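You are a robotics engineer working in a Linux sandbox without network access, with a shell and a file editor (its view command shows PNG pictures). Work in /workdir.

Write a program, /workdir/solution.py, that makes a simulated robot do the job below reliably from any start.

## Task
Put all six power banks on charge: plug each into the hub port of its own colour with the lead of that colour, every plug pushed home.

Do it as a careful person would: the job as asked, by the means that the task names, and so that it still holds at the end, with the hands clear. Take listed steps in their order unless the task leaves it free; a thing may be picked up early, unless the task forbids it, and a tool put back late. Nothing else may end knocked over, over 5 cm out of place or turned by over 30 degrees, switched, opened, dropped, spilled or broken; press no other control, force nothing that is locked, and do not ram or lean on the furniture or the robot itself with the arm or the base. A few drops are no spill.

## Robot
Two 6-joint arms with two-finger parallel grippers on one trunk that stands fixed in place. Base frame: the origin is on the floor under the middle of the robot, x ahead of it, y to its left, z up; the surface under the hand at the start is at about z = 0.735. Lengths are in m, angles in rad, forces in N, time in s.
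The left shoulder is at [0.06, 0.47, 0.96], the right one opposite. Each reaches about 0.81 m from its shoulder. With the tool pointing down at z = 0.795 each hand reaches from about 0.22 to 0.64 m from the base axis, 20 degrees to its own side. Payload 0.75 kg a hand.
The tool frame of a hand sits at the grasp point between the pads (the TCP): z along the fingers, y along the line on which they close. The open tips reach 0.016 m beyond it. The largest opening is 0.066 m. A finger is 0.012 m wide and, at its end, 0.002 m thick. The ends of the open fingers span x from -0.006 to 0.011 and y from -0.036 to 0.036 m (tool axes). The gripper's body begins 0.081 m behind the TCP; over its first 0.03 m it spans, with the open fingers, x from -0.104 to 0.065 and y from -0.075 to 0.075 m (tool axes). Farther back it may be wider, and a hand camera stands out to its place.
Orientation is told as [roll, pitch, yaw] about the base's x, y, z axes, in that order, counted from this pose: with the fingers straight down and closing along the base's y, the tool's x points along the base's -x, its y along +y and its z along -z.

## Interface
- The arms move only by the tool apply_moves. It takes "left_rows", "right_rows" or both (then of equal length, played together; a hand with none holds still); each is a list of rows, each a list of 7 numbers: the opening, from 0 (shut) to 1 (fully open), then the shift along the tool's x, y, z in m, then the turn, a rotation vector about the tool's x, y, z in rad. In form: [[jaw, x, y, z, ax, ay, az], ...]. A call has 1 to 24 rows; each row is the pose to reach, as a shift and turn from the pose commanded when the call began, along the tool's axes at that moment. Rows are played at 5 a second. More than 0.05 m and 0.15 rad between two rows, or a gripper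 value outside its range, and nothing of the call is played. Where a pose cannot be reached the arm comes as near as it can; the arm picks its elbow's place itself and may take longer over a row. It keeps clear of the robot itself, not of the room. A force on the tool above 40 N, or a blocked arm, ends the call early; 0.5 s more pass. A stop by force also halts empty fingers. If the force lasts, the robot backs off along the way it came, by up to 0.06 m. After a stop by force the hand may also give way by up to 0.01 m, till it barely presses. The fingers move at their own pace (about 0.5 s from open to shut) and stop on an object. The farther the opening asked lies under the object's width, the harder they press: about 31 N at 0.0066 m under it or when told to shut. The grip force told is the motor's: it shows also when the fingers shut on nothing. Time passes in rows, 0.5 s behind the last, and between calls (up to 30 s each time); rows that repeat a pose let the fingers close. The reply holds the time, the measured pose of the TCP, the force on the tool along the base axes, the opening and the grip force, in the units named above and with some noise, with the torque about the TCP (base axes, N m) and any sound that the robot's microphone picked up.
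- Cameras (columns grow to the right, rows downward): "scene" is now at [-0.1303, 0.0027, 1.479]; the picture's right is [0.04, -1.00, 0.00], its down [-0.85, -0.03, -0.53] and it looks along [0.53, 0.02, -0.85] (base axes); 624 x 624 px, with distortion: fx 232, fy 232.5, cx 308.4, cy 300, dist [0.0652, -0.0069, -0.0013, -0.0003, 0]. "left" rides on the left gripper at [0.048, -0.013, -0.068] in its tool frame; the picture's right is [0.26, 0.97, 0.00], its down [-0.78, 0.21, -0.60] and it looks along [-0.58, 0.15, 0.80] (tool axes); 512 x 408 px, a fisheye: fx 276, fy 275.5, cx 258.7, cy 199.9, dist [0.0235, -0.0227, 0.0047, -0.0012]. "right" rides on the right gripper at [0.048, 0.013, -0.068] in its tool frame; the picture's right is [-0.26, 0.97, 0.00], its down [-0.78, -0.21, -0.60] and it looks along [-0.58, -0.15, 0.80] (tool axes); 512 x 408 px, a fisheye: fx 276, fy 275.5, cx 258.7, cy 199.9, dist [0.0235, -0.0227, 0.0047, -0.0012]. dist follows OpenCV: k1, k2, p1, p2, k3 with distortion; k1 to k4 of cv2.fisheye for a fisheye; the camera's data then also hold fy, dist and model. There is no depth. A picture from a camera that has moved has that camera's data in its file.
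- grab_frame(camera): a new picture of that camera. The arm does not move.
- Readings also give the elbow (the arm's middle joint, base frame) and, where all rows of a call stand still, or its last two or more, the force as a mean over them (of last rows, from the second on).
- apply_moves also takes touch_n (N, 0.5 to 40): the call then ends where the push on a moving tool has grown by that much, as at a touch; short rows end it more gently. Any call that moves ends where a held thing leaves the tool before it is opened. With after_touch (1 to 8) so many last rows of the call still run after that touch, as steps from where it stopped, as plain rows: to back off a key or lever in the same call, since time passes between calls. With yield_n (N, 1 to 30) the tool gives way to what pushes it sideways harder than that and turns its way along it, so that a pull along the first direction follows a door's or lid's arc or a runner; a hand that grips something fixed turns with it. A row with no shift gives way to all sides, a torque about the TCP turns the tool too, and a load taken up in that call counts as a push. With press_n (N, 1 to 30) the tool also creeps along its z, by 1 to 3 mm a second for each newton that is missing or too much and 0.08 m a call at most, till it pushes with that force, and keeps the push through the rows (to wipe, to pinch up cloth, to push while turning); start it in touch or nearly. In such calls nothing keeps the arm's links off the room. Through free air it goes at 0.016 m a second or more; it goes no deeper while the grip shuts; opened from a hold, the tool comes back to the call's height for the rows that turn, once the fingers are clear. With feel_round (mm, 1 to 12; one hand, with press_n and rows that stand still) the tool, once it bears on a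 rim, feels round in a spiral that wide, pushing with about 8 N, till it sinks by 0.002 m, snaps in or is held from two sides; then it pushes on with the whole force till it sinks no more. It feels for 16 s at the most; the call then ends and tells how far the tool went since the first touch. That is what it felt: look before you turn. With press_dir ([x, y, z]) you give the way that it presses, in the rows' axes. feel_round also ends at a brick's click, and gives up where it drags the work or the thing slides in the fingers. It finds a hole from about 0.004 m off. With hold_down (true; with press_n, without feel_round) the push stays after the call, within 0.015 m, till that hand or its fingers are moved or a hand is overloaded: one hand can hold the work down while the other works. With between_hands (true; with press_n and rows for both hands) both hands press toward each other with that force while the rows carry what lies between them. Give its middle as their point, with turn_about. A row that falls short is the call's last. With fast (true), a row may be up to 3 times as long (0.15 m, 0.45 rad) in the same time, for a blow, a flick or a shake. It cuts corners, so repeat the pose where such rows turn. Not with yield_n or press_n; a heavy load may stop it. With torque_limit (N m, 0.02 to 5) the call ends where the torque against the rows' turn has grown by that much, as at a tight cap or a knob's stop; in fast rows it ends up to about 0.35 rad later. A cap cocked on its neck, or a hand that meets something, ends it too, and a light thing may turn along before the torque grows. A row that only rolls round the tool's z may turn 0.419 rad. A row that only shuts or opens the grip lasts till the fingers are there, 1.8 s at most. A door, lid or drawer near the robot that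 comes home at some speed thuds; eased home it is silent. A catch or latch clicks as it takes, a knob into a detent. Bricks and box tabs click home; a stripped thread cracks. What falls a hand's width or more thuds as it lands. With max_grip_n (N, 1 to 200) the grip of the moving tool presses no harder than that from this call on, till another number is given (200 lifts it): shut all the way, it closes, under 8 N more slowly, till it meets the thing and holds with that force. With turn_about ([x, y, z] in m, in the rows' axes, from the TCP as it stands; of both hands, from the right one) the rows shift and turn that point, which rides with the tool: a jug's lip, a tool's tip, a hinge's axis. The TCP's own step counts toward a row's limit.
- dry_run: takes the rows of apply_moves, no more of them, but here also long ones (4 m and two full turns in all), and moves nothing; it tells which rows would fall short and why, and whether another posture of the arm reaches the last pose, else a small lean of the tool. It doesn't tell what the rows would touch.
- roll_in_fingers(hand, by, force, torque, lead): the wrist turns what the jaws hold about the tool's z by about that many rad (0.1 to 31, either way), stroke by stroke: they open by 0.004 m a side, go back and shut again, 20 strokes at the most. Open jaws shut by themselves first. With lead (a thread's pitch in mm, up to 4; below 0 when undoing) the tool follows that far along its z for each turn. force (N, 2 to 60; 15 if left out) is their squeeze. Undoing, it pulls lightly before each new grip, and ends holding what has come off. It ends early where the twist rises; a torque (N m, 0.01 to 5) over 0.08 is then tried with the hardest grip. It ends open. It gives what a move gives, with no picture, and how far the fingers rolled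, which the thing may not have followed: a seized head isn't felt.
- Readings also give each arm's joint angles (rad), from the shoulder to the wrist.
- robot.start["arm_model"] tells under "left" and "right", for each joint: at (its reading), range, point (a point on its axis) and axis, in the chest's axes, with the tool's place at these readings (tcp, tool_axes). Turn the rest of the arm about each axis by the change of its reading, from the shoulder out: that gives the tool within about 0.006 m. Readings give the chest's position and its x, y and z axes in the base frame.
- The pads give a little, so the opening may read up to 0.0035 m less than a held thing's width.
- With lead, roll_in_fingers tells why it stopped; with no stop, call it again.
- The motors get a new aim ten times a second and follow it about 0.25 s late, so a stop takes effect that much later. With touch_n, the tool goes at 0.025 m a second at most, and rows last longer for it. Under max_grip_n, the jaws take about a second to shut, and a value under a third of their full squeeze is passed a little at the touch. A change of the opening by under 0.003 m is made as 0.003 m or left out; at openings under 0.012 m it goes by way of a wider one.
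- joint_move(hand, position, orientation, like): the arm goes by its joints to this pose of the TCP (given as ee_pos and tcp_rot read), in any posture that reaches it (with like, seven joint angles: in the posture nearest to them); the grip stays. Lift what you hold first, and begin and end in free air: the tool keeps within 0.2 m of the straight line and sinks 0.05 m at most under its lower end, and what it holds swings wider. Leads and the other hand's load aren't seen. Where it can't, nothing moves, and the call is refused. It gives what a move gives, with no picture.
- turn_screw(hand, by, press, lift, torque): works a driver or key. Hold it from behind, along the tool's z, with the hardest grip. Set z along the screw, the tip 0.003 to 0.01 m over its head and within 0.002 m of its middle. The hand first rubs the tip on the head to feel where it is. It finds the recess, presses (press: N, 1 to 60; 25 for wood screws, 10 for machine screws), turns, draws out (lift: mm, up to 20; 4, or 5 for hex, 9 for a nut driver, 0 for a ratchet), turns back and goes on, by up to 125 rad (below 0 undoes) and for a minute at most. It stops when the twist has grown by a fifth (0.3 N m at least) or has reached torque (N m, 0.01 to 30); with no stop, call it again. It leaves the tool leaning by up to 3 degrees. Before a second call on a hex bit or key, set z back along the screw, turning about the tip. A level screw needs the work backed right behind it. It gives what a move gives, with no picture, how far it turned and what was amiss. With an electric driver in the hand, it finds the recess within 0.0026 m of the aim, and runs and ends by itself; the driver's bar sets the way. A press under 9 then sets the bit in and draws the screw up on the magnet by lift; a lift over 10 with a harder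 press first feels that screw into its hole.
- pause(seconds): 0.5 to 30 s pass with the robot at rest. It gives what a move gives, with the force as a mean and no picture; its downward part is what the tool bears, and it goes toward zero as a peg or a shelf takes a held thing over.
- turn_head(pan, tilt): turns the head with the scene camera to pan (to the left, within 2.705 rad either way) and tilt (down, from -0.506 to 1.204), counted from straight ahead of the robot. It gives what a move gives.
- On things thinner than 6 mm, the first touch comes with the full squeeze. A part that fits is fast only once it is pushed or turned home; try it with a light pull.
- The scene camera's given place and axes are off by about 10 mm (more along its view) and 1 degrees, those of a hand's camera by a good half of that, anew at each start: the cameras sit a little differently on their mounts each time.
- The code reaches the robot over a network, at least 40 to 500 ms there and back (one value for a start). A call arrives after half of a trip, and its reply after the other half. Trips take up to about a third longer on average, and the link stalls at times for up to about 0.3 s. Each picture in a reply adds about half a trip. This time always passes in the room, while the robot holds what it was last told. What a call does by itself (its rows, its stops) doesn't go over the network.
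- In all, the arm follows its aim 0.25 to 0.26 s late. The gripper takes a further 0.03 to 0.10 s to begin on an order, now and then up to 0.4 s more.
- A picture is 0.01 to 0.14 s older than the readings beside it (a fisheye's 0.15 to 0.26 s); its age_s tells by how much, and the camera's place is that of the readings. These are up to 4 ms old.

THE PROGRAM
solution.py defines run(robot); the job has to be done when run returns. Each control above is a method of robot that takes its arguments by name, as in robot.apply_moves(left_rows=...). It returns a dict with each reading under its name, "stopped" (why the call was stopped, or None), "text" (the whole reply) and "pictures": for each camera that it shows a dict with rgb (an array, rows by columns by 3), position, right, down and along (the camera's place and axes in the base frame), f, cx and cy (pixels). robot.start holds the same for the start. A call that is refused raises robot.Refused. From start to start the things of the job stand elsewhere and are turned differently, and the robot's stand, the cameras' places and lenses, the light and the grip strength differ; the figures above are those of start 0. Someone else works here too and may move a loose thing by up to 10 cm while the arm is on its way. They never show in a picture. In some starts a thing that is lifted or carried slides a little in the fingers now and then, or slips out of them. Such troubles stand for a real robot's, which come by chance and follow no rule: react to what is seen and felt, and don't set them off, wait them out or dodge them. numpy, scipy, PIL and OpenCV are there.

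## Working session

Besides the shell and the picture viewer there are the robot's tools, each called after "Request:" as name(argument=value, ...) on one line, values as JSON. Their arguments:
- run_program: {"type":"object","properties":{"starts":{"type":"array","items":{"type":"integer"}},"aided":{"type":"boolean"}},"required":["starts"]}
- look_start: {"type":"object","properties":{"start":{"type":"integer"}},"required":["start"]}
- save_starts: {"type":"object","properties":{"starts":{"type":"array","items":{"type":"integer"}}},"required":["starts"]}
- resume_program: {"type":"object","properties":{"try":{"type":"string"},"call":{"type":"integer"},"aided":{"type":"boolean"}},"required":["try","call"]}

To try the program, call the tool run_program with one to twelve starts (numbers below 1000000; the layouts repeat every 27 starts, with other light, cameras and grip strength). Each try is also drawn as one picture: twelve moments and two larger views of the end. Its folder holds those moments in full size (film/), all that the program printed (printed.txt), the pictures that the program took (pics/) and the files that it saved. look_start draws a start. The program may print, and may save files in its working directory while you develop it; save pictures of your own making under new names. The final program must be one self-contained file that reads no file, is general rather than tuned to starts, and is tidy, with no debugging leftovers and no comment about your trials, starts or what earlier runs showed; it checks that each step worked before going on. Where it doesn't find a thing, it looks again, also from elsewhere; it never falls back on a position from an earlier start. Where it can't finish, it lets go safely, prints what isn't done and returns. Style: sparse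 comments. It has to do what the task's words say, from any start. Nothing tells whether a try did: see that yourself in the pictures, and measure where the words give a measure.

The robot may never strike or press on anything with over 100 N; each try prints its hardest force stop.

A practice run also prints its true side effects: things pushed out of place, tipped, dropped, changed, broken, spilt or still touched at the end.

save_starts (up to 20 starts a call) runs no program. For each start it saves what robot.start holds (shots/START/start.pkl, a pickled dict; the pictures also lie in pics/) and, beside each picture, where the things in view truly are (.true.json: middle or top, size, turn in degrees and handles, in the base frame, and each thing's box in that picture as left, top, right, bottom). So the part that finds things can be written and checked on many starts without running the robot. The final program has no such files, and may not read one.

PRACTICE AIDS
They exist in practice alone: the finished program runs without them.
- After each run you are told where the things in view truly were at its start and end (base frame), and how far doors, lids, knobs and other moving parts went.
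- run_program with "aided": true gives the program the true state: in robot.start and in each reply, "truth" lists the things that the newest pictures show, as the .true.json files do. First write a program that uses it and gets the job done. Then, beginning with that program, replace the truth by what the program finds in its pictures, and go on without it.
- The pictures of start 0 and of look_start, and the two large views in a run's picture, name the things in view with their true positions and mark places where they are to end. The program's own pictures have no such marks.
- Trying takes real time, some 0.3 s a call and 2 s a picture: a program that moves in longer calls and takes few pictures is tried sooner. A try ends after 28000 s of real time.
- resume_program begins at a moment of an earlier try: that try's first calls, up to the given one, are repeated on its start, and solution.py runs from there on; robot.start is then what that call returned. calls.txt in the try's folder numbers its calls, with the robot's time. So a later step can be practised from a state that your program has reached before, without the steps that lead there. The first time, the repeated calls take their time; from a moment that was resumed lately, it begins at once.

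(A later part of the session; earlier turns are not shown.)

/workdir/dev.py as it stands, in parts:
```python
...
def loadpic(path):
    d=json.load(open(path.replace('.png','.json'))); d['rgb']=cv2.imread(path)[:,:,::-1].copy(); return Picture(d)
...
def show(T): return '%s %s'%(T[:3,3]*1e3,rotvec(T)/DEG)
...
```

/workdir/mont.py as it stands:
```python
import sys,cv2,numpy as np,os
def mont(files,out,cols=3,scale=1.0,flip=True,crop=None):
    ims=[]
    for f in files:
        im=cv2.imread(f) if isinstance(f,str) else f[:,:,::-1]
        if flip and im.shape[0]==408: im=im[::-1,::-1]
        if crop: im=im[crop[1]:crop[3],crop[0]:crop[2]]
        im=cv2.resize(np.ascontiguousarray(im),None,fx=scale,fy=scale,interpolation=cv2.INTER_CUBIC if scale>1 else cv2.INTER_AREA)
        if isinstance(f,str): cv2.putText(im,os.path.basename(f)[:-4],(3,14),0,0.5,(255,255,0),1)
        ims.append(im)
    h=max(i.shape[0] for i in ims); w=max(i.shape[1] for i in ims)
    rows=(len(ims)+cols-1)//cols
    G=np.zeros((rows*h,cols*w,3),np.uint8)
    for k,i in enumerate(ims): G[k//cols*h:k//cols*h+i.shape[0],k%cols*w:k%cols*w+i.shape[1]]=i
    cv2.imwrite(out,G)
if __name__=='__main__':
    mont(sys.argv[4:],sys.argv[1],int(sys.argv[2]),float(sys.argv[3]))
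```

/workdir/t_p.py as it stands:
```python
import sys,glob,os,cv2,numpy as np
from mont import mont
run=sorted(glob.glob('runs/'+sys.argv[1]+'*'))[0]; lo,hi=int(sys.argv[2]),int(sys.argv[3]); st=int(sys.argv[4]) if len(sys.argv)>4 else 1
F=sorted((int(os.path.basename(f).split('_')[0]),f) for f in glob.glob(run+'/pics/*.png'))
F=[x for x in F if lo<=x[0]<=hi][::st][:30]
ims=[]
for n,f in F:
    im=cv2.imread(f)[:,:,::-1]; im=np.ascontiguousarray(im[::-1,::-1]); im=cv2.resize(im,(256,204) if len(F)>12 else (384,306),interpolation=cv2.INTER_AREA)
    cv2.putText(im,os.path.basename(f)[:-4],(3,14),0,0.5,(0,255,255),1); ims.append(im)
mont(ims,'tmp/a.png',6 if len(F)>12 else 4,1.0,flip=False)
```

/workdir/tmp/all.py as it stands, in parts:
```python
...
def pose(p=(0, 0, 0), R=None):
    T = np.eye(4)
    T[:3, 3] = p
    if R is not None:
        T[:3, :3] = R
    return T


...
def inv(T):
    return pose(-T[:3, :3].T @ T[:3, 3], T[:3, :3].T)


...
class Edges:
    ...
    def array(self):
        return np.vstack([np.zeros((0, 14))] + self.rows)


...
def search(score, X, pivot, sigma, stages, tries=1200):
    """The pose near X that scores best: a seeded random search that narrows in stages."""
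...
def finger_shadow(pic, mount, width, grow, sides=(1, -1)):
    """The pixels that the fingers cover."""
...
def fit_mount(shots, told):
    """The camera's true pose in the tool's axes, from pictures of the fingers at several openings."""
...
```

```bash
cd /workdir; sed -n 40,190p src/g_job.py; sed -n 865,965p src/g_job.py; cat src/b_fit.py
```

```text
class Job:
    def __init__(self, robot):
        self.robot, self.arms = robot, [Arm(robot, "left"), Arm(robot, "right")]
        self.arms[0].other, self.arms[1].other = self.arms[::-1]
        self.station, self.edge, self.bank_shift = None, 0.28, np.zeros(6)
        self.gripped, self.grip_width = None, 0.0
        self.seen, self.fresh, self.guess, self.hint, self.lines, self.spots = {}, set(), {}, {}, {}, {}
        self.last = None  #D
        self.offered, self.home, self.unsure, self.hooked = set(), set(), True, False
        self.tries, self.snags, self.fails, self.proof, self.tugs, self.tips = (Counter() for _ in range(6))
        self.moves, self.misses, self.landings, self.laid = Counter(), Counter(), Counter(), {key: [] for key in KEYS}

    def room(self, but=None):
        return Room(self.station, (self.home | self.offered) - {but}, self.edge)

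    # ------------------------------------------------------------ getting about

    def rest_pose(self, arm):
        return upright((0.36, 0.5 * arm.side, 1.05))

    def travel(self, arm, goal, width, but=None):
        for other in self.arms:
            if other is not arm and norm(gap(other.tool, self.rest_pose(other))[:3]) > 0.05:
                self.go(other, self.rest_pose(other), FULL)
        self.go(arm, goal, width, but)

    def go(self, arm, goal, width, but=None):
        if arm.adrift:
            self.rise(arm)
        way = free_way(arm, goal, max(width, arm.width), self.room(but))
        if way is None:
            raise Snag("found no way for the hand")
        if arm.tool[2, 3] < TABLE + 0.11 and len(way) > 1:
            arm.move(way.pop(0), rest=0)
        arm.move(*way, jaw=width, step=0.04)

    def recover(self):
        """Lets go of what is held, low over the table if it can, and brings the hands clear."""
        for arm in self.arms:
            arm.adrift |= bool(arm.tool[2, 3] < TABLE + 0.14)
            for step in (self.let_go, self.rise):
                try:
                    step(arm)
                except (Snag, self.robot.Refused):
                    pass

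    def let_go(self, arm):
        if arm.jaw > 0:
            return
        try:
            over = put(inv(self.station), put(arm.tool, TIP * EZ))
            drop, beside = max(0, over[2] - 0.012), abs(over[1]) > 0.22
            # A hanging cord is laid out to one side; lowered straight down it would kink.
            aside = min(drop, 0.14) * (np.sign(over[1]) if beside else arm.side) * (arm.width < 0.0045)
            if arm.width > THREAD and (over[0] < -0.035 or beside):
                arm.move(moved(arm.tool, aside * self.station[:3, 1] - drop * EZ), step=0.01, touch_n=20)
        finally:
            arm.open_to(arm.width + 0.01)

    def back_off(self, arm):
        """Draws the fingers back along their length, or as nearly so as the robot's body allows."""
        ways = [arm.tool @ pose(-0.035 * EZ), moved(arm.tool, 0.035 * EZ), moved(arm.tool, (0.012, 0, 0.033))]
        arm.move(ways[np.maximum(arm.strain(ways), 0.85).argmin()], step=0.012)

    def rise(self, arm):
        if arm.tool[2, 3] < TABLE + 0.14:
            self.back_off(arm)
            arm.move(eased(arm, moved(arm.tool, 0.03 * EX * (body_gap(arm.tool[None])[0] < 0.02)), 0.15))
        if arm.adrift:
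            arm.swing(self.rest_pose(arm))

    # ------------------------------------------------------------ setting up

    def calibrate(self, arm):
        """Finds where the hand's camera sits, from pictures of the fingers."""
        for x, y, tilt in ((0.40, 0.40, 0), (0.40, 0.52, 0.2), (0.46, 0.46, 0.6)):
            arm.move(upright((x, y * arm.side, 0.96), 0, tilt))
            shots = []
            for width in (0.036, FULL):
                arm.open_to(width)
                shots.append((arm.look(), arm.width))
            fit = fit_mount(shots, inv(arm.read) @ shots[-1][0].told)
            log('mount', arm.hand, show(inv(fit.pose)), '%.2f' % fit.share)  #D
            if fit.share > 0.8:
                arm.mount = inv(fit.pose)
                return arm.move(self.rest_pose(arm))
        raise Snag("could not find the fingers in their camera's picture")

    def fit_station(self, pic, S, pivot, sigma, rough):
        start = station_search(pic, S, pivot, sigma)[0] if rough else None
        views = [(pic, pic.cam, lambda M: station_edges(M, self.bank_shift, self.home))]
        return Fit(views, S, pivot, sigma, (8, 5, 3, 2, 1.5), start=start, groups=15, grow=0.4, slack=[(1 + k, EY, 0.0008) for k in range(6)])

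    def sight_station(self, pic, rough):
        """The best fit of the station in a picture, from a pose that may be some centimetres off."""
        pivot, sigma, hidden, fits = pose(pic.cam[:3, 3]), np.r_[0.025, 0.025, 0.015, 0.06, 0.06, 0.07], pic.hidden, []
        for S in [rough] + [station_search(pic, rough, pivot, t * sigma, self.home)[0] for t in (1, 0.4)]:
            pic.hidden = hidden.copy()
            self.hide_plugs(pic, S, self.room().plugs, 0.003)
            fits += [self.fit_station(pic, S, pivot, 0.5 * sigma, searched) for searched in (False, True)]
        return max(fits, key=lambda fit: fit.merit)

    def find_station(self):
        """Finds the hub, and squares each arm's readings with it."""
        for arm in self.arms:
            if self.station is not None:
                self.go(arm, self.rest_pose(arm), FULL)
        scene = Picture(self.robot.grab_frame(camera="scene")["pictures"]["scene"])
        score, rough = station_from_afar(scene)
        if score < 0.4:
            raise Snag("did not find the hub")
        self.station, views = rough, []
        for arm in self.arms:
            for x, y, z in ((-0.03, 0.15, 0.13), (-0.06, 0.17, 0.16), (-0.08, 0.12, 0.13)):
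                self.travel(arm, eased(arm, upright(put(rough, (x, y * arm.side, z)), heading(rough), 0.5), 0), FULL)
                fit = self.sight_station(shot(arm, 'station'), rough)
                log('station', arm.hand, '%.2f %d' % (fit.share, fit.count), show(fit.pose), fit.slack * 1e3)  #D
                if fit.share > 0.75 - 0.01 * len(self.home) and fit.count > 70 - 2 * len(self.home):
                    break
            else:
                raise Snag("could not make out the hub's ports")
            self.bank_shift += fit.slack
            views.append((arm.read, inv(fit.pose) @ arm.tool))
        read, local = (np.array([view[k][:2, 3] for view in views]) for k in (0, 1))
        yaw = wrap(np.arctan2(*(read[0] - read[1])[::-1]) - np.arctan2(*(local[0] - local[1])[::-1]))
        self.station = flat(*(read.mean(0) - rot(yaw * EZ)[:2, :2] @ local.mean(0)), TABLE, yaw)
        for arm, (read, local) in zip(self.arms, views):
            T = self.station @ local
            arm.skew, arm.shift = T[:3, :3] @ read[:3, :3].T, T[:3, 3] - read[:3, 3]
        self.unsure = False
        log('S', show(self.station), [(a.shift * 1e3, rotvec(a.skew) / DEG) for a in self.arms])  #D

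    def find_edge(self):
        """The table's front edge is the last sharp rise in brightness on the way to the hub."""
        edges = []
        for y in self.station[1, 3] + np.array([0.08, -0.16]):
            pic, xs = self.view((0.25, y), 0.17, 'edge'), np.arange(0.16, self.station[0, 3] - 0.06, 0.002)
            light, seen = pic.from_above(pic.rgb[..., 2], xs, y + np.linspace(-0.05, 0.05, 41), TABLE)
            rises = np.where(seen[4:] & seen[:-4], (light[4:] + 8) / (light[:-4] + 8), np.nan)
            sharp = (rises > 1.25).sum(1) > np.maximum(0.5 * np.isfinite(rises).sum(1), 8)
            edges.append(xs[1:-3][sharp].max(initial=PLATFORM[1][0] + 0.02))
        self.edge = max(edges)
        log('EDGE', np.array(edges) * 1e3)  #D

    # ------------------------------------------------------------ finding plugs

    def hide_plugs(self, pic, S, keys, pad):
        for key in keys:
            pic.hidden |= plug_outline(pic, S @ port(key), key[1], pad)
            self.dock(plan.arm, key, hold)
            self.inspect(key, plan.arm)
        else:
            self.lay_down(plan.arm, key, hold, plan.goal)
            self.laid[key].append(plan.goal)

    def begin(self, colour):
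        """Clears a loose lead's lane, brings the lead to its berth, or from there plugs in its first end; tells whether it found a way."""
        view = self.study(colour, lambda: self.berthed(colour))
        for other in self.in_lane(colour):
            log('NOTE', COLOURS[other], 'is in the lane of', COLOURS[colour])  #D
            if self.shift(other, *self.study(other)):
                return True
        key = self.loose(colour)[0]
        direct = self.neat(colour) and self.fails[key] < 2 and plan_direct(self.arms, key, self.seen[key].pose, self.room())
        if direct and self.berthed(colour):
            self.bring(key, direct)
            return True
        arrived = any(self.off_berth(colour, self.seen[end].pose) < 0.12 for end in self.fresh & {key, mate(key)})
        if arrived and self.landings[colour] > 1 + (self.tips[key] + self.tips[mate(key)]) // 2:
            return False
        log('   lies', *[show(inv(self.station) @ self.seen[k].pose) + ' %.2f' % self.seen[k].crowd for k in self.loose(colour) if k in self.fresh])  #D
        return self.shift(colour, *view, direct)

    def step(self, colour):
        """Brings a lead a step nearer to being plugged in."""
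        if self.unsure:
            self.find_station()
        for key in ((colour, WIDE), (colour, NARROW)):
            doubt = self.fails[mate(key)] if key in self.home else key in self.proof and key not in self.seen
            X = self.inspect(key) if doubt or key in self.offered else None
            if X is not None:
                self.last = key  #D
                return self.redock(key, X)
        if colour in self.unplugged() and self.moves[colour] < MOVES and self.begin(colour):
            return
        if self.loose(colour):
            self.locate(self.loose(colour))
            keys = self.loose(colour)
            for key in keys:
                plan = self.plan(key) if key in self.fresh and self.fails[key] % 3 < 2 else None
                if plan:
                    return self.bring(key, plan)
            key = keys[self.tries[colour] % len(keys)]
            self.last = key  #D
            self.fails[key] += 1
            self.tug(key)

    def attempt(self, action, *args):
        try:
            action(*args)
            return True
        except (Snag, self.robot.Refused) as trouble:
            print(f"{trouble}; trying again")
            self.unsure |= isinstance(trouble, Hidden)
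            self.recover()
            return False

    def set_up(self):
        for arm in self.arms:
            arm.move(self.rest_pose(arm))
        for arm in self.arms:
            if arm.mount is None:
                self.calibrate(arm)
        self.find_station()
        self.find_edge()
        self.survey()

    def check(self, keys):
        for key in sorted(keys):
            any(self.attempt(self.inspect, key) for _ in range(2))

    def work(self):
        if not any(self.attempt(self.set_up) for _ in range(3)):
            return
        while self.queue():
            while self.queue():
                colour = self.queue()[0]
                self.tries[colour] += 1
                done = self.attempt(self.step, colour)
                self.snags[colour] = 0 if done else self.snags[colour] + 1
                if done: log('HOME' if self.last in self.home else 'STEP', name(self.last), CALLS[0])  #D
                if sum(self.tries.values()) > len(self.home) + LIMIT[0]: return  #D
                if self.hooked or not done and colour not in self.unplugged():
                    self.check(key for key in self.home if abs(key[0] - colour) == 1)
                self.hooked = False
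            self.check(self.home)
            log('CHECKED', len(self.home), CALLS[0])  #D

    def finish(self):
        self.recover()
        for arm in self.arms:
            self.attempt(self.go, arm, self.rest_pose(arm), FULL)


# ---------------------------------------------------------------- fitting models to pictures

class Edges:
    """Points on a model's edges: place, way along, way out, and the colour mix that drops outward (zero: any)."""

    def __init__(self):
        self.rows = []

    def add(self, a, b, count, out, tint=(0, 0, 0), group=0, part=0):
        a, b = np.asarray(a, float), np.asarray(b, float)
        rows = np.tile([*a, *((b - a) / norm(b - a)), *out, *tint, group, part], (count, 1))
        rows[:, :3] += np.outer((np.arange(count) + 0.5) / count, b - a)
        self.rows.append(rows)

    def add_box(self, eye, lo, hi, radius, spacing, tint, group, part=0, lit=False):
        """The outline of a box with rounded edges; if `lit`, only its top face shows the tint."""
        lo, hi = np.add(lo, radius), np.subtract(hi, radius)
        for k, along in enumerate(np.eye(3)):
            i, j = (k + 1) % 3, (k + 2) % 3
            for a, b in ((-1, -1), (-1, 1), (1, -1), (1, 1)):
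                p, corner = lo.copy(), np.zeros(3)
                p[i], p[j], corner[i], corner[j] = (hi if a > 0 else lo)[i], (hi if b > 0 else lo)[j], a, b
                ray = eye - p
                facing = corner * ray > radius
                out = np.zeros(3)
                out[i], out[j] = -ray[j], ray[i]
                out /= norm(out)
                ends, count = np.array([p, p + (hi[k] - lo[k]) * along]), max(2, round((hi[k] - lo[k]) / spacing))
                if facing.sum() == 1:
                    out *= np.sign(out @ corner)
                    if not lit or facing[2] and corner[2] > 0:
                        self.add(*ends + radius * out, count, out, tint, group, part)
                    elif abs(out) @ (~facing * (hi - lo)) > 0.003:
                        self.add(*ends + radius * out, count, out, (0, 0, 0), group, part)
                elif lit and facing.sum() == 2 and corner[2] > 0:
                    self.add(*ends + radius * corner / 2 ** 0.5, count, -out * np.sign(out[2]), tint, group, part)

    def array(self):
        return np.vstack([np.zeros((0, 14))] + self.rows)


def find_edges(pic, uv, normal, tint, reach):
    s = np.arange(-reach - 2, reach + 2.01, 0.5)
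    q = (uv[:, None] + s[None, :, None] * normal[:, None]).astype(np.float32)
    slope = -2 * gaussian_filter1d(cv2.remap(pic.rgb, q[..., 0], q[..., 1], cv2.INTER_CUBIC), 1.3, axis=1, order=1, mode="nearest")
    f = np.where(tint.any(1)[:, None], (slope * tint[:, None]).sum(-1), np.linalg.norm(slope, axis=-1) / 1.5)
    a, b, c = f[:, 3:-5], f[:, 4:-4], f[:, 5:-3]
    rank = np.where((b >= a) & (b > c), np.maximum(b, 0) ** 0.7 * np.exp(-0.6 * (s[4:-4] / reach) ** 2), 0)
    i, k = np.arange(len(uv)), rank.argmax(1)
    a, b, c = a[i, k], b[i, k], c[i, k]
    found = rank[i, k] > 0
    return s[k + 4] + found * 0.25 * (a - c) / np.minimum(a - 2 * b + c, -1e-6), found * ramp(b, 2.0, 8.0)


class Fit:
    """Moves a model from the pose X, by a twist about `pivot` with the spread `sigma`, till its edges lie on the pictures'.

    views: (picture, camera pose, function giving the visible edges for the model's pose in the camera).
    slack: (part, direction, spread) for parts that may shift by themselves.  Each group of edges may grow a little.
    """

    def __init__(self, views, X, pivot, sigma, reaches, start=None, slack=(), groups=0, grow=0.3):
        n = 6 + len(slack)
        sigma = np.r_[sigma, [s[2] for s in slack], [grow] * groups]
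        x = np.zeros(len(sigma))
        if start is not None:
            x[:6] = untwist(inv(pivot) @ start @ inv(X) @ pivot)
        placed = lambda x: pivot @ twist(x) @ inv(pivot) @ X
        self.share, self.count = 0.0, 0
        good = ()
        for reach in reaches:
            J, r, w = [], [], []
            for pic, cam, edges_of in views:
                M = inv(cam) @ placed(x)
                E = edges_of(M)
                ways = np.array([np.outer(E[:, 13] == part, way) for part, way, _ in slack]).reshape(len(slack), len(E), 3)
                P = put(M, E[:, :3] + np.tensordot(x[6:n], ways, 1))
                seen = pic.sees(pic.project(P), 3)
                if not seen.any():
                    continue
                E, P, ways = E[seen], P[seen], ways[:, seen]
                uv = pic.project(P)
                D = np.stack([(pic.project(P + 1e-5 * e) - uv) / 1e-5 for e in np.eye(3)], -1)
                t = np.einsum("nij,nj->ni", D, E[:, 3:6] @ M[:3, :3].T)
                normal = t[:, ::-1] * (1, -1) / np.linalg.norm(t, axis=1, keepdims=True)
                g = np.einsum("ni,nij->nj", normal, D)
                side = np.where((g * (E[:, 6:9] @ M[:3, :3].T)).sum(1) < 0, -1.0, 1.0)[:, None]
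                normal, g = normal * side, g * side
                grown = E[:, 12:13] == np.arange(1, groups + 1)
                shift, weight = find_edges(pic, uv + normal * (grown @ x[n:])[:, None], normal, E[:, 9:12], reach)
                F = inv(cam) @ pivot
                arm = P - put(F, x[:3])
                J.append(np.hstack([g @ F[:3, :3], np.cross(arm, g) @ F[:3, :3], np.einsum("knj,nj->nk", ways, g @ M[:3, :3]), grown]))
                r.append(shift)
                w.append(weight)
            if not J:
                break
            J, r, w = np.vstack(J), np.concatenate(r), np.concatenate(w)
            step, scale = np.zeros(len(x)), max(0.3 * reach, 0.4)
            for k in range(8):
                W = w / (1 + ((r - J @ step) / (scale * (1 + 3 * 0.4 ** k))) ** 2) ** 2 / (1.5 * scale) ** 2
                H = J.T @ (W[:, None] * J) + np.diag(sigma ** -2.0)
                step = np.linalg.solve(H, J.T @ (W * r) - x / sigma ** 2)
            x = x + step
            good = (abs(r - J @ step) < 0.8) & (w > 0.3)
            self.count, self.share = int(good.sum()), float(good.mean())
        self.pose, self.slack = placed(x), x[6:n]
        self.merit = self.count - 0.5 * (len(good) - self.count) - 0.5 * norm(x / sigma) ** 2


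def twists(x):
    T = np.tile(np.eye(4), (len(x), 1, 1))
    T[:, :3, :3], T[:, :3, 3] = Rotation.from_rotvec(x[:, 3:]).as_matrix(), x[:, :3]
    return T


def search(score, X, pivot, sigma, stages, tries=1200):
    """The pose near X that scores best: a seeded random search that narrows in stages."""
    rng = np.random.default_rng(1)
    x = rng.normal(size=(4 * tries, 6)) * sigma
    x[0] = 0
    for k, stage in enumerate(stages):
        T = pivot @ twists(x) @ (inv(pivot) @ X)
        value = score(T, stage) - 0.002 * ((x / sigma) ** 2).sum(1)
        top = np.argsort(-value)[:tries // 20]
        best = T[top[0]], value[top[0]]
        elite = x[top]
        jitter = (elite[rng.integers(len(top), size=tries)] - elite[rng.integers(len(top), size=tries)]) * rng.uniform(0, 0.7, (tries, 1))
        x = elite[(len(top) * rng.random(tries) ** 2).astype(int)] + jitter + rng.normal(size=(tries, 6)) * sigma * 0.2 * 0.7 ** k
        x[:len(top)] = elite
    return best


def put_all(T, X):
    return np.einsum("kij,nj->kni", T[:, :3, :3], X, optimize=True) + T[:, None, :3, 3]
```

```bash
cd /workdir; python3 t_p.py 059_start516 0 70; cat runs/059_start516/calls.txt | head -50; cat dev.py
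```

```text
1 3.7 s apply_moves
2 6.6 s apply_moves
3 8.4 s apply_moves
4 9.7 s apply_moves
5 9.8 s grab_frame
6 11.2 s apply_moves
7 11.4 s grab_frame
8 13.5 s apply_moves
9 15.3 s apply_moves
10 16.6 s apply_moves
11 16.8 s grab_frame
12 18.1 s apply_moves
13 18.3 s grab_frame
14 20.4 s apply_moves
15 21.6 s apply_moves
16 21.8 s grab_frame
17 23.1 s apply_moves
18 23.3 s grab_frame
19 25.2 s apply_moves
20 26.5 s apply_moves
21 26.6 s grab_frame
22 28.0 s apply_moves
23 28.1 s grab_frame
24 29.4 s apply_moves
25 31.5 s apply_moves
26 33.4 s apply_moves
27 34.6 s apply_moves
28 34.8 s grab_frame
29 36.1 s apply_moves
30 36.3 s grab_frame
31 38.4 s apply_moves
32 39.7 s apply_moves
33 39.8 s grab_frame
34 41.2 s apply_moves
35 41.3 s grab_frame
36 43.2 s apply_moves
37 44.5 s apply_moves
38 44.6 s grab_frame
39 46.0 s apply_moves
40 46.2 s grab_frame
41 47.5 s apply_moves
42 49.5 s apply_moves
43 51.4 s apply_moves
44 52.7 s apply_moves
45 52.8 s grab_frame
46 54.2 s apply_moves
47 54.3 s grab_frame
48 56.4 s apply_moves
49 57.7 s apply_moves
50 57.8 s grab_frame
import glob,pickle,json,sys,os
src=''.join(open(f).read() for f in sorted(glob.glob('/workdir/src/*.py')))
open('/workdir/tmp/all.py','w').write(src)
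exec(compile(src,'/workdir/tmp/all.py','exec'))
def loadpic(path):
    d=json.load(open(path.replace('.png','.json'))); d['rgb']=cv2.imread(path)[:,:,::-1].copy(); return Picture(d)
from mont import mont
np.set_printoptions(suppress=True,linewidth=200,precision=3)
def topic(d):
    p=Picture(dict(rgb=d['rgb'],f=d['lens'][0][0],fy=d['lens'][0][1],cx=d['lens'][1][0],cy=d['lens'][1][1],dist=d['lens'][2],model='fisheye',position=d['cam'][:3,3],right=d['cam'][:3,0],down=d['cam'][:3,1],along=d['cam'][:3,2]))
    if d.get('mount') is not None: p.hidden=finger_shadow(p,d['mount'],d['width'],2)
    return p
def log(*a): print(*a)
def show(T): return '%s %s'%(T[:3,3]*1e3,rotvec(T)/DEG)
def shots(run):
    if isinstance(run,int): run=sorted(glob.glob('/workdir/runs/%03d_*'%run))[0]
    elif not run.startswith('/'): run=sorted(glob.glob('/workdir/runs/'+run+'*'))[0]
    L=pickle.load(open(run+'/shots.pkl','rb')); out={}
    F=sorted([f for f in glob.glob(run+'/pics/*.png') if 'scene' not in f],key=lambda f:int(os.path.basename(f).split('_')[0]))[-len(L):]
    for d,f in zip(L,F):
        assert d['hand'] in os.path.basename(f)
        d['file']=f; out[d['n']]=d
    return out
def getpic(d):
    if 'rgb' not in d: d['rgb']=cv2.imread(d['file'])[:,:,::-1].copy()
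    return topic(d)

def sheet(S,ns,out,cols=3,scale=0.8,crop=None,over=None):
    ims=[]
    for n in ns:
        d=S[n]; p=getpic(d); im=d['rgb'].copy()
        if over: im=over(d,p,im)
        im=np.ascontiguousarray(im[::-1,::-1])
        if crop: im=im[crop[1]:crop[3],crop[0]:crop[2]]
        im=cv2.resize(np.ascontiguousarray(im),None,fx=scale,fy=scale,interpolation=cv2.INTER_CUBIC if scale>1 else cv2.INTER_AREA)
        cv2.putText(im,'%d %s'%(n,d['tag']),(3,14),0,0.5,(0,255,255),1); ims.append(im)
    mont(ims,out,cols,1.0,flip=False)
```

View /workdir/tmp/a.png

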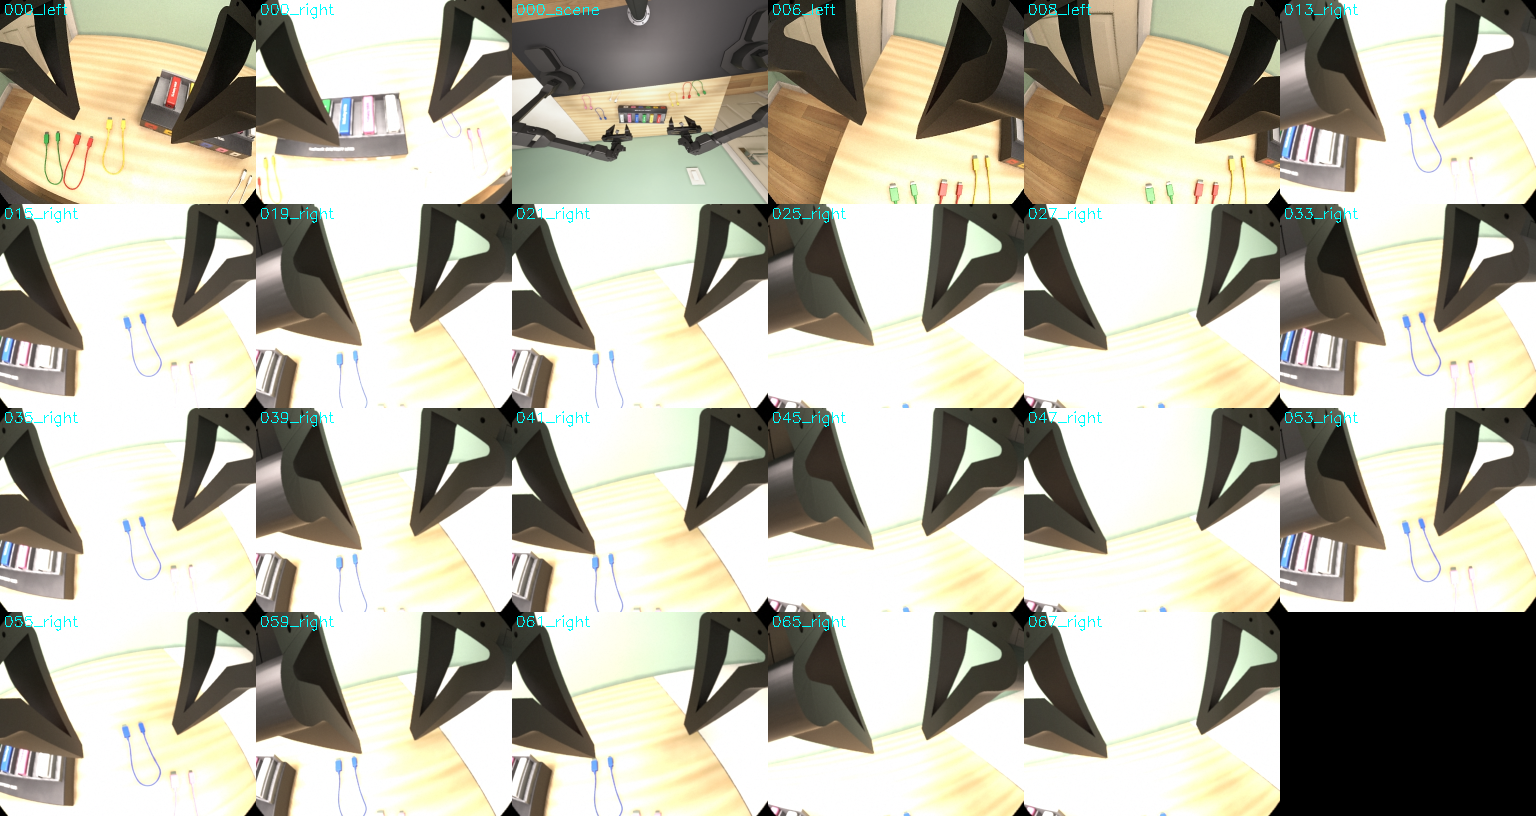

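```bash
cd /workdir; cat src/a_base.py; cat runs/059_start516/pics/013_right.json; cat src/d_arm.py
```

```text
"""Puts six power banks on charge: each lead's wide plug into the hub, its narrow plug into the bank."""
from collections import Counter, namedtuple
from contextlib import contextmanager, suppress
from itertools import product

import cv2
import numpy as np
from scipy.ndimage import gaussian_filter1d, map_coordinates
from scipy.spatial import KDTree
from scipy.spatial.transform import Rotation

DEG = np.pi / 180
TABLE = 0.735
COLOURS = ("red", "yellow", "green", "blue", "pink", "white")
WHITE = 5
DOWN = np.diag([-1.0, 1.0, -1.0])
EX, EY, EZ = np.eye(3)


# ---------------------------------------------------------------- geometry

def pose(p=(0, 0, 0), R=None):
    T = np.eye(4)
    T[:3, 3] = p
    if R is not None:
        T[:3, :3] = R
    return T


def rot(v):
    return cv2.Rodrigues(np.array(v, float))[0]


def rotvec(R):
    return Rotation.from_matrix(R[:3, :3]).as_rotvec()


def inv(T):
    return pose(-T[:3, :3].T @ T[:3, 3], T[:3, :3].T)


def put(T, X):
    return np.asarray(X, float) @ T[:3, :3].T + T[:3, 3]


def twist(x):
    return pose(x[:3], rot(x[3:6]))


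def untwist(T):
    return np.r_[T[:3, 3], rotvec(T)]


def flat(x, y, z, yaw):
    return pose((x, y, z), rot((0, 0, yaw)))


def moved(T, by):
    return pose(T[:3, 3] + by, T[:3, :3])


def heading(T):
    return np.arctan2(T[1, 0], T[0, 0])


def corners(lo, hi):
    return np.array([(x, y, z) for x in (lo[0], hi[0]) for y in (lo[1], hi[1]) for z in (lo[2], hi[2])])


def wrap(a):
    return (a + np.pi) % (2 * np.pi) - np.pi


def norm(v):
    return float(np.linalg.norm(v))


def ramp(v, lo, hi):
    return np.clip((v - lo) / (hi - lo), 0, 1)


# ---------------------------------------------------------------- pictures

class Picture:
    def __init__(self, data):
        self.rgb = np.asarray(data["rgb"]).astype(np.float32)
        self.h, self.w = self.rgb.shape[:2]
        self.f = np.array([data["f"], data.get("fy", data["f"])])
        self.c = np.array([data["cx"], data["cy"]])
        self.k = np.r_[np.asarray(data.get("dist", ()), float), np.zeros(5)][:5]
        self.fisheye = data.get("model") == "fisheye"
        u, _, v = np.linalg.svd(np.array([data["right"], data["down"], data["along"]], float).T)
        self.told = pose(data["position"], u @ v)
        self.cam = self.told
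        self.hidden = np.zeros((self.h, self.w), bool)
        self._maps = None

    def project(self, X):
        """Pixels of points given in the camera's axes."""
        k = self.k
        if self.fisheye:
            r = np.hypot(X[..., 0], X[..., 1]) + 1e-12
            t = np.arctan2(r, X[..., 2])
            s = np.minimum(t * t, 2.0)
            xy = X[..., :2] * (t * (1 + s * (k[0] + s * (k[1] + s * (k[2] + s * k[3])))) / r)[..., None]
        else:
            z = np.maximum(X[..., 2], 1e-3)
            a, b = X[..., 0] / z, X[..., 1] / z
            s = np.minimum(a * a + b * b, 5.0)
            g = 1 + s * (k[0] + s * (k[1] + s * k[4]))
            xy = np.stack([a * g + 2 * k[2] * a * b + k[3] * (s + 2 * a * a),
                           b * g + k[2] * (s + 2 * b * b) + 2 * k[3] * a * b], -1)
        return xy * self.f + self.c

    def pixels(self, X):
        return self.project(put(inv(self.cam), X))

    def inside(self, uv, margin=2):
        ok = (uv > margin).all(-1) & (uv[..., 0] < self.w - 1 - margin) & (uv[..., 1] < self.h - 1 - margin)
        if self.fisheye:
            ok &= np.linalg.norm(uv - self.c, axis=-1) < 0.555 * self.w - margin
        return ok

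    def lookup(self, image, uv):
        u = np.clip(np.rint(uv[..., 0]).astype(int), 0, self.w - 1)
        v = np.clip(np.rint(uv[..., 1]).astype(int), 0, self.h - 1)
        return image[..., v, u]

    def outline(self, corners, grow=0):
        """The pixels that a convex body covers."""
        t = np.linspace(0, 1, 9)[:, None, None, None]
        P = put(inv(self.cam), (corners[:, None] * t + corners[None] * (1 - t)).reshape(-1, 3))
        mask = np.zeros((self.h, self.w), np.uint8)
        P = P[P[:, 2] > 0.002]
        if len(P):
            cv2.fillConvexPoly(mask, cv2.convexHull(np.rint(8 * self.project(P)).astype(np.int32)), 1, shift=3)
        return cv2.dilate(mask, cv2.getStructuringElement(cv2.MORPH_ELLIPSE, (2 * grow + 1,) * 2)) > 0

    def sees(self, uv, margin=2):
        return self.inside(uv, margin) & ~self.lookup(self.hidden, uv)

    @property
    def maps(self):
        """How much each pixel looks like each colour, judged against the table's wood."""
        if self._maps is None:
            rgb = cv2.GaussianBlur(self.rgb, (0, 0), 0.7)
            log = np.log(rgb + 8)
            a, b = log[..., 0] - log[..., 1], log[..., 2] - log[..., 1]
            wood = (a > 0.01) & (a < 0.38) & (b < -0.05) & (b > -0.48) & (rgb[..., 1] > 110)
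            if wood.sum() > 200:
                wood &= rgb[..., 1] >= np.percentile(rgb[..., 1][wood], 40)
                a0, b0, blue = np.median(a[wood]), np.median(b[wood]), np.median(rgb[..., 2][wood])
            else:
                a0, b0, blue = 0.14, -0.21, 150.0
            a, b = a - a0, b - b0
            hue, strength = np.degrees(np.arctan2(b, a)), np.hypot(a, b)
            lit = ramp(rgb.max(-1), 35, 55)
            maps = [ramp(abs((hue - mid + 180) % 360 - 180), half + 8, half) * ramp(strength, lo, 1.6 * lo) * lit
                    for mid, half, lo in ((3, 14, 0.3), (-90, 20, 0.28), (-155, 20, 0.25), (123, 17, 0.36), (48, 18, 0.2))]
            # In bright light, yellow's red and green are both clipped, and white loses its colour cast.
            maps[1] = np.maximum(maps[1], ramp(rgb[..., 1], 244, 250) * ramp(b, -0.06, -0.12))
            pale = np.maximum(ramp(b, 0.09, 0.15), ramp(rgb[..., 2], 220, 240) * ramp(b / -b0, 0.45, 0.75))
            table = ((abs(a) < 0.1) & (b < 0.06) & (b > -0.15) & (rgb[..., 2] > 0.3 * blue)).astype(np.float32)
            shade = (cv2.blur(table * rgb[..., 2], (41, 41)) + 0.1 * blue) / (cv2.blur(table, (41, 41)) + 0.1)
            fringe = cv2.dilate(maps[COLOURS.index("blue")], np.ones((5, 5)))
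            maps.append(pale * ramp(strength, 0.5, 0.4) * ramp(a, 0.08, 0.02) * ramp(rgb[..., 2] / np.minimum(shade, blue), 0.62, 0.87) * (1 - fringe))
            self._maps = np.array(maps, np.float32)
        return self._maps

    def clutter(self):
        """Where cords or plugs lie; white counts only near sharp edges, which glare doesn't have."""
        contrast = cv2.morphologyEx(cv2.GaussianBlur(self.rgb[..., 2], (0, 0), 1), cv2.MORPH_GRADIENT, np.ones((5, 5)))
        return np.maximum(self.maps[:WHITE].max(0), self.maps[WHITE] * (contrast > 12))

    def from_above(self, image, xs, ys, z):
        """The image as it falls on a level plane; rows follow x and columns y."""
        X, Y = np.meshgrid(xs, ys, indexing="ij")
        uv = self.pixels(np.stack([X, Y, np.full_like(X, z)], -1)).astype(np.float32)
        return cv2.remap(image, uv[..., 0], uv[..., 1], cv2.INTER_LINEAR), self.sees(uv)
{"position": [0.3527, -0.3861, 1.0297], "right": [0.2483, 0.9686, 0.0102], "down": [0.7752, -0.2051, 0.5975], "along": [0.5808, -0.1404, -0.8018], "f": 276.0, "cx": 258.7, "cy": 199.9, "fy": 275.5, "dist": [0.0235, -0.0227, 0.0047, -0.0012], "model": "fisheye", "age_s": 0.208}

# ---------------------------------------------------------------- the arms

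JOINTS = [0, 1, 3, 4, 5, 6]
FULL = 0.066
STIFFNESS = np.array([72, 240, 225, 58, 124, 10.0])


def between(A, B, t):
    return pose(A[:3, 3] + t * (B[:3, 3] - A[:3, 3]), A[:3, :3] @ rot(t * rotvec(A[:3, :3].T @ B[:3, :3])))


def steps(A, B, shift, turn):
    d = untwist(inv(A) @ B)
    n = int(max(1, np.ceil(norm(d[:3]) / shift), np.ceil(norm(d[3:]) / turn)))
    return [between(A, B, (k + 1) / n) for k in range(n)]


def gap(A, B):
    """The shift and the turn from one pose to another, along the base's axes."""
    return np.r_[B[:3, 3] - A[:3, 3], rotvec(B[:3, :3] @ A[:3, :3].T)]


def upright(p, yaw=0.0, tilt=0.0):
    """A tool pose with the fingers pointing down, leaning forward by `tilt`."""
    return pose(p, rot((0, 0, yaw)) @ rot((0, -tilt, 0)) @ DOWN)


def trace(poses, shift, turn):
    return [T for A, B in zip(poses, poses[1:]) for T in steps(A, B, shift, turn)]


class Snag(Exception):
    """A step did not work."""


class Turned(Snag):
    """A plug has swung round between the pads."""


class Hidden(Snag):
    """A picture shows too little of the hub."""


class Arm:
    """One arm.  Poses given to it are true ones; `skew` and `shift` tell how its readings differ from them."""

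    def __init__(self, robot, hand):
        self.robot, self.hand, self.side = robot, hand, 1 if hand == "left" else -1
        start = robot.start
        model = start["arm_model"][hand]
        chest = pose(start["chest position"], np.array(start["chest axes"]).T)
        self.zero, self.range = np.array(model["at"])[JOINTS], np.array(model["range"])[JOINTS]
        self.points = put(chest, np.array(model["point"])[JOINTS])
        self.axes = np.array(model["axis"])[JOINTS] @ chest[:3, :3].T
        self.axes /= np.linalg.norm(self.axes, axis=1, keepdims=True)
        self.rest = chest @ pose(model["tcp"], Rotation.from_matrix(np.array(model["tool_axes"]).T).as_matrix())
        self.skew, self.shift, self.mount, self.jaw = np.eye(3), np.zeros(3), None, 1.0
        # By how much each joint trails its command when it last went down (row 0) or up (row 1).
        self.lags = np.array([[3, 26, 9, 0, 0, 0], [-4, 4, 0, 0, 0, 0]]) * 1e-3
        self.snaps, self.other = 0, None
        self.note(start)
        self.aim, self.lag, self.adrift = self.read, np.zeros(6), False

    def reading(self, reply):
        return pose(reply[self.hand + "_ee_pos"], Rotation.from_euler("xyz", reply[self.hand + "_tcp_rot"]).as_matrix() @ DOWN)

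    def note(self, reply):
        of = lambda name: reply[self.hand + "_" + name]
        self.read, self.width = self.reading(reply), of("width")
        self.snaps += "snap" in reply.get("text", "")
        self.force = np.array(reply.get(self.hand + "_mean force", of("ft_force")))
        q = np.array(of("joint angles"))[JOINTS]
        T, J = self.forward(q)
        weight = np.repeat([100.0, 3.0], 3)
        self.q = q + np.linalg.solve(J.T @ (weight[:, None] * J) + np.eye(6), J.T @ (weight * gap(T, self.read)))

    @property
    def tool(self):
        return pose(self.read[:3, 3] + self.shift, self.skew @ self.read[:3, :3])

    def as_read(self, T):
        return pose(T[:3, 3] - self.shift, self.skew.T @ T[:3, :3])

    def forward(self, q):
        """The tool's pose at these joint angles, and its Jacobian."""
        T, axes, points = np.eye(4), [], []
        for angle, point, axis in zip(q - self.zero, self.points, self.axes):
            axes.append(T[:3, :3] @ axis)
            points.append(put(T, point))
            R = rot(axis * angle)
            T = T @ pose(point - R @ point, R)
        T = T @ self.rest
        return T, np.vstack([np.cross(axes, T[:3, 3] - np.array(points)).T, np.array(axes).T])

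    def solve(self, goal, q):
        """Joint angles near q for a pose as read, and whether they reach it."""
        for _ in range(25):
            T, J = self.forward(q)
            miss = gap(T, goal)
            if norm(miss) < 2e-5:
                break
            step = np.linalg.solve(J.T @ J + 1e-5 * np.eye(6), J.T @ miss)
            q = np.clip(q + step / max(1, norm(step) / 0.4), *self.range.T)
        return q, norm(miss) < 1e-3

    def strain(self, poses):
        """How near each pose takes the arm to its limits: 0 at ease, 1 at a limit, at the robot's body or where the wrist would flip."""
        T, read = np.array(poses), np.array(poses)
        read[:, :3, :3], read[:, :3, 3] = self.skew.T @ T[:, :3, :3], T[:, :3, 3] - self.shift
        R, shoulder, elbow, wrist = read[:, :3, :3], *self.points[[1, 2, 4]]
        w = read[:, :3, 3] - norm(self.rest[:3, 3] - wrist) * R[:, :, 2] - shoulder
        a, b, d = norm(elbow - shoulder), norm(wrist - elbow), np.linalg.norm(w, axis=1)
        rise = np.arcsin(w[:, 2] / d)
        upper = rise + np.arccos(np.clip((a * a + d * d - b * b) / (2 * a * d), -1, 1))
        fore = rise - np.arccos(np.clip((b * b + d * d - a * a) / (2 * b * d), -1, 1))
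        F = Rotation.from_euler("ZY", np.c_[np.arctan2(w[:, 1], w[:, 0]), -fore]).as_matrix()
        M = F.transpose(0, 2, 1) @ R[:, :, ::-1] * (1, 1, -1)
        twisted, bent, rolled = np.arctan2(M[:, 1, 0], -M[:, 2, 0]), np.arccos(np.clip(M[:, 0, 0], -1, 1)), np.arctan2(M[:, 0, 1], M[:, 0, 2])
        limits = ((d, a + b - 0.07, a + b - 0.006), (d, 0.2, 0.12), (upper, 0.3, 0.17), (bent, 0.5, 0.15), (bent, 1.9, 2.15),
                  (abs(twisted), 1.3, 2.5), (abs(rolled), 2.6, 2.97), (np.minimum(body_gap(T), body_gap(read)), 0.02, 0.004))
        return np.max([np.maximum((value - easy) / (end - easy), 0) for value, easy, end in limits], 0)

    def rows(self, aims, jaw):
        return [[float(jaw), *map(float, untwist(inv(self.aim) @ T))] for T in aims]

    def play(self, aims, jaw=None, **how):
        """Plays commanded poses, held off the robot's body, where the robot would alter them without telling."""
        self.jaw = self.jaw if jaw is None else min(1.0, jaw / FULL)
        for _ in range(2):
            aims = [moved(T, shift * EX) for T, shift in zip(aims, np.clip(0.004 - body_gap(np.array(aims)), 0, 0.005))]
        aims = trace([self.aim] + aims, 0.048, 0.145)
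        for k in range(0, len(aims), 24):
            part = aims[k:k + 24]
            reply = self.robot.apply_moves(**{self.hand + "_rows": self.rows(part, self.jaw)}, **how)
            self.reply = reply  #D
            self.note(reply)
            if reply["stopped"]:
                self.other.note(reply)
                self.other.halt()
            if reply["stopped"] or "out of reach" in reply["text"]:
                self.halt()
                log('   SHORT', txt(self))  #D
                raise Snag(f"the {self.hand} hand was stopped")
            self.aim = part[-1]
            self.lag = self.q - self.solve(self.aim, self.q)[0]

    def halt(self):
        """After a stop the robot's own aim is only roughly known, till the next move by the joints."""
        self.aim, self.lag, self.adrift = self.read, np.zeros(6), True

    def move(self, *goals, jaw=None, step=0.03, rest=1, **how):
        """Goes through the poses in straight lines, each joint's command leading by what its friction takes."""
        path = trace([self.read] + [self.as_read(G) for G in goals], step, 3.5 * step)
        q, q0, lag, way, aims = self.q, self.q, self.lag, np.full(6, -1), []
        anchor = q
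        for T in path:
            q = self.solve(T, q)[0]
            going = abs(q - anchor) > 6e-4
            way, anchor = np.where(going, q > anchor, way), np.where(going, q, anchor)
            lag = np.where(way < 0, lag, self.lags[way, range(6)])
            aims.append(self.forward(q - lag)[0])
        self.play(aims + aims[-1:] * rest, jaw, **how)
        for j in np.flatnonzero(way[:3] >= 0):
            change = 0.7 * np.clip(self.lag[j] - lag[j], -0.02, 0.02)
            self.lags[way[j], j] += change
            self.lags[1 - way[j], j] += change * ramp(norm(q - q0), 0.03, 0.3) * 0.5
        self.lags[0] = np.maximum(self.lags[0], self.lags[1])

    def settle(self, goal, within, blocked=1.0, **how):
        """Goes to a pose, a second time if need be; a hand that comes to rest on something takes its weight off again."""
        for last in (False, True):
            self.move(goal, **how)
            miss = norm(self.tool[:3, 3] - goal[:3, 3])
            if miss > blocked * (1 if last or self.force[2] > 4 else 1.6):
                raise Snag(f"something is in the way of the {self.hand} hand")
            if self.force[2] > 11:
                return self.move(moved(self.tool, 0.0007 * EZ))
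            if miss < within:
                return

    def sink(self, depth):
        """Goes on down in small steps till the fingertips bear on something, but only lightly."""
        for _ in range(round(depth / 0.0015) * (self.force[2] < 9)):
            height = self.read[2, 3]
            self.play([moved(self.aim, -0.0015 * EZ)] * 2)
            if self.force[2] > (6.5 if height - self.read[2, 3] < 0.0006 else 11):
                break
        for _ in range(4):
            if self.force[2] > 11.5:
                self.play([moved(self.aim, 0.0008 * EZ)] * 2)

    def lean(self, T, force, lag):
        """Commands a pose as read, with the soft joints wound up so that the fingertips push with this force."""
        q = self.solve(T, self.q)[0]
        wound = self.forward(q)[1].T @ np.r_[force, np.cross(T[:3, :3] @ (0.013 * EZ), force)] / STIFFNESS - lag
        aim = self.forward(q + wound / max(1, abs(wound).max() / 0.119))[0]
        self.play(steps(self.aim, aim, 0.004, 1) + [aim] * 2)

    def swing(self, goal):
        """Goes by the joints through free air, into the posture that the arm began in."""
        T = self.as_read(goal)
        angles = Rotation.from_matrix(T[:3, :3] @ DOWN).as_euler("xyz")
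        like = np.insert(self.solve(T, self.zero)[0], 2, 0.0)
        self.note(self.robot.joint_move(hand=self.hand, position=T[:3, 3].tolist(), orientation=angles.tolist(), like=like.tolist()))
        self.aim, self.adrift = T, False
        self.lag = self.q - self.solve(T, self.q)[0]

    def open_to(self, width, **how):
        self.play([self.aim] * 2, width, **how)

    def look(self, margin=2):
        reply = self.robot.grab_frame(camera=self.hand)
        self.snaps += "snap" in reply["text"]
        pic = Picture(reply["pictures"][self.hand])
        if self.mount is not None:
            pic.cam = self.tool @ self.mount
            pic.hidden = finger_shadow(pic, self.mount, self.width, margin)
        return pic
```

View /workdir/runs/059_start516/pics/013_right.png

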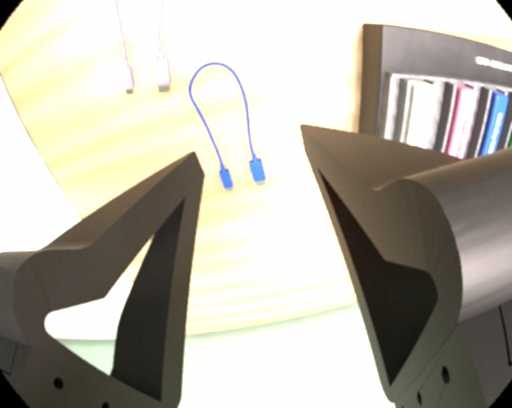

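```bash
cd /workdir; cat > t_cal.py <<'E'
from dev import *
import time
R='/workdir/runs/059_start516/pics/'
def told(hand):
    s=1 if hand=='right' else -1
    Rm=np.array([[-0.26*s,0.97,0],[-0.78,-0.21*s,-0.6],[-0.58,-0.15*s,0.8]]).T
    u,_,v=np.linalg.svd(Rm); return pose((0.048,0.013*s,-0.068),u@v)
for a,b,h in ((6,8,'left'),(13,15,'right'),(19,21,'right'),(25,27,'right'),(33,35,'right'),(53,55,'right'),(59,61,'right')):
    sh=[(loadpic(R+'%03d_%s.png'%(a,h)),0.036),(loadpic(R+'%03d_%s.png'%(b,h)),0.066)]
    t=time.time(); f=fit_mount(sh,told(h))
    p=sh[0][0]; m=finger_shadow(p,told(h),0.036,0)
    v=p.rgb.max(-1)
    print(a,h,show(inv(f.pose)),'%.2f'%f.share,f.count,'%.1fs'%(time.time()-t),np.percentile(v[m],[10,30,50,70]),np.percentile(v[~m],[10,30,50,70]), (p.rgb.min(-1)>250).mean())
E
python3 t_cal.py; ls shots | wc -l; ls shots/300 shots/300/pics
```

```text
6 left [ 39.198 -13.783 -63.972] [-31.189 -23.717  72.73 ] 1.00 212 0.1s [19. 39. 54. 65.] [ 85.  175.7 240.  254. ] 0.00015318627450980392
13 right [ 36.816  13.865 -49.403] [-24.62  -34.696 101.844] 0.38 80 0.1s [ 35.  68.  79. 102.] [113. 254. 255. 255.] 0.3305041743259804
19 right [ 40.281  14.694 -59.302] [-25.507 -34.182 100.942] 0.38 80 0.1s [39. 60. 73. 94.] [113. 254. 255. 255.] 0.40279373468137253
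25 right [ 39.493  15.499 -61.349] [-24.88  -34.208 101.347] 0.42 88 0.1s [53. 60. 70. 86.] [134. 254. 255. 255.] 0.4354463465073529
33 right [ 36.831  13.961 -49.416] [-24.568 -34.75  101.895] 0.39 82 0.1s [32. 63. 73. 95.] [105. 254. 255. 255.] 0.22208180147058823
53 right [ 36.927  13.67  -49.046] [-24.619 -34.57  101.736] 0.37 78 0.1s [34. 66. 76. 99.] [109. 254. 255. 255.] 0.2803739659926471
59 right [ 39.377  14.431 -64.798] [-25.376 -33.785 100.754] 0.52 110 0.1s [36. 55. 67. 87.] [104. 254. 255. 255.] 0.2853573069852941
160
shots/300:
pics
start.pkl

shots/300/pics:
000_left.json
000_left.png
000_left.true.json
000_right.json
000_right.png
000_right.true.json
000_scene.json
000_scene.png
000_scene.true.json
```

```bash
cd /workdir; cat > t_ex.py <<'E'
import glob,cv2,numpy as np,re
rows={}
for f in glob.glob('/workdir/shots/*/pics/000_*.png')+glob.glob('/workdir/runs/*/pics/000_*.png'):
    m=re.search(r'shots/(\d+)/|start(\d+)/',f); s=int(m.group(1) or m.group(2))
    cam=f.split('_')[-1][:-4]
    if cam=='scene' or (s,cam) in rows: continue
    im=cv2.imread(f)
    if im.shape[:2]!=(408,512): continue
    top=im[30:150,120:400]
    fin=im[260:330,380:440] if cam=='right' else im[260:330,70:130]
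    rows[s,cam]=((top.min(-1)>250).mean(),(top[...,2]>250).mean(),np.median(top[...,0]),np.median(top[...,1]),np.median(fin.max(-1)))
print(len(rows))
for k,v in sorted(rows.items(),key=lambda kv:-kv[1][2])[:25]: print(k,np.round(v,2))
print()
for k,v in sorted(rows.items(),key=lambda kv:kv[1][2])[:8]: print(k,np.round(v,2))
E
python3 t_ex.py
```

```text
568
(516, 'right') [  0.57   0.7  254.   254.   254.  ]
(75, 'right') [1.100e-01 8.300e-01 2.230e+02 2.540e+02 2.295e+02]
(383, 'right') [6.00e-02 7.60e-01 2.19e+02 2.52e+02 5.00e+01]
(314, 'right') [8.00e-02 7.90e-01 2.18e+02 2.51e+02 2.19e+02]
(330, 'left') [  0.     0.44 216.   244.    52.  ]
(370, 'right') [9.00e-02 7.80e-01 2.11e+02 2.46e+02 5.40e+01]
(97, 'left') [1.00e-02 8.40e-01 2.08e+02 2.53e+02 6.10e+01]
(64, 'left') [5.00e-02 6.00e-01 2.07e+02 2.43e+02 1.60e+01]
(323, 'left') [  0.     0.79 200.   246.   145.  ]
(77, 'left') [1.00e-02 7.10e-01 2.00e+02 2.38e+02 5.00e+01]
(345, 'left') [1.00e-02 2.60e-01 1.99e+02 2.32e+02 2.05e+02]
(370, 'left') [0.00e+00 1.00e-02 1.99e+02 2.32e+02 4.30e+01]
(380, 'left') [3.00e-02 6.00e-01 1.98e+02 2.39e+02 4.60e+01]
(135, 'right') [  0.    0.6 198.  231.  206. ]
(391, 'left') [  0.     0.62 197.   230.    45.  ]
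(516, 'left') [1.00e-02 8.50e-01 1.94e+02 2.47e+02 5.80e+01]
(64, 'right') [  0.   0. 194. 228. 200.]
(362, 'left') [  0.     0.85 193.   242.    49.  ]
(156, 'right') [0.00e+00 2.00e-02 1.93e+02 2.20e+02 1.76e+02]
(359, 'left') [  0.     0.75 192.   240.    45.  ]
(382, 'left') [3.00e-02 6.10e-01 1.92e+02 2.35e+02 4.50e+01]
(88, 'right') [1.00e-02 2.00e-01 1.92e+02 2.19e+02 1.91e+02]
(345, 'right') [0.00e+00 9.00e-02 1.91e+02 2.24e+02 1.79e+02]
(41, 'left') [  0.     0.47 191.   222.    11.  ]
(25, 'left') [1.00e-02 8.00e-01 1.90e+02 2.42e+02 1.80e+01]

(519, 'right') [  0.   0.  70.  90. 148.]
(141, 'right') [  0.   0.  70.  88. 111.]
(357, 'right') [ 0.  0. 72. 93. 74.]
(519, 'left') [  0.   0.  77. 103. 155.]
(384, 'left') [  0.     0.28  78.   116.    42.  ]
(26, 'left') [  0.   0.  82. 103.  10.]
(33, 'right') [  0.   0.  83. 105.  33.]
(114, 'left') [  0.   0.  83. 109.  11.]
```

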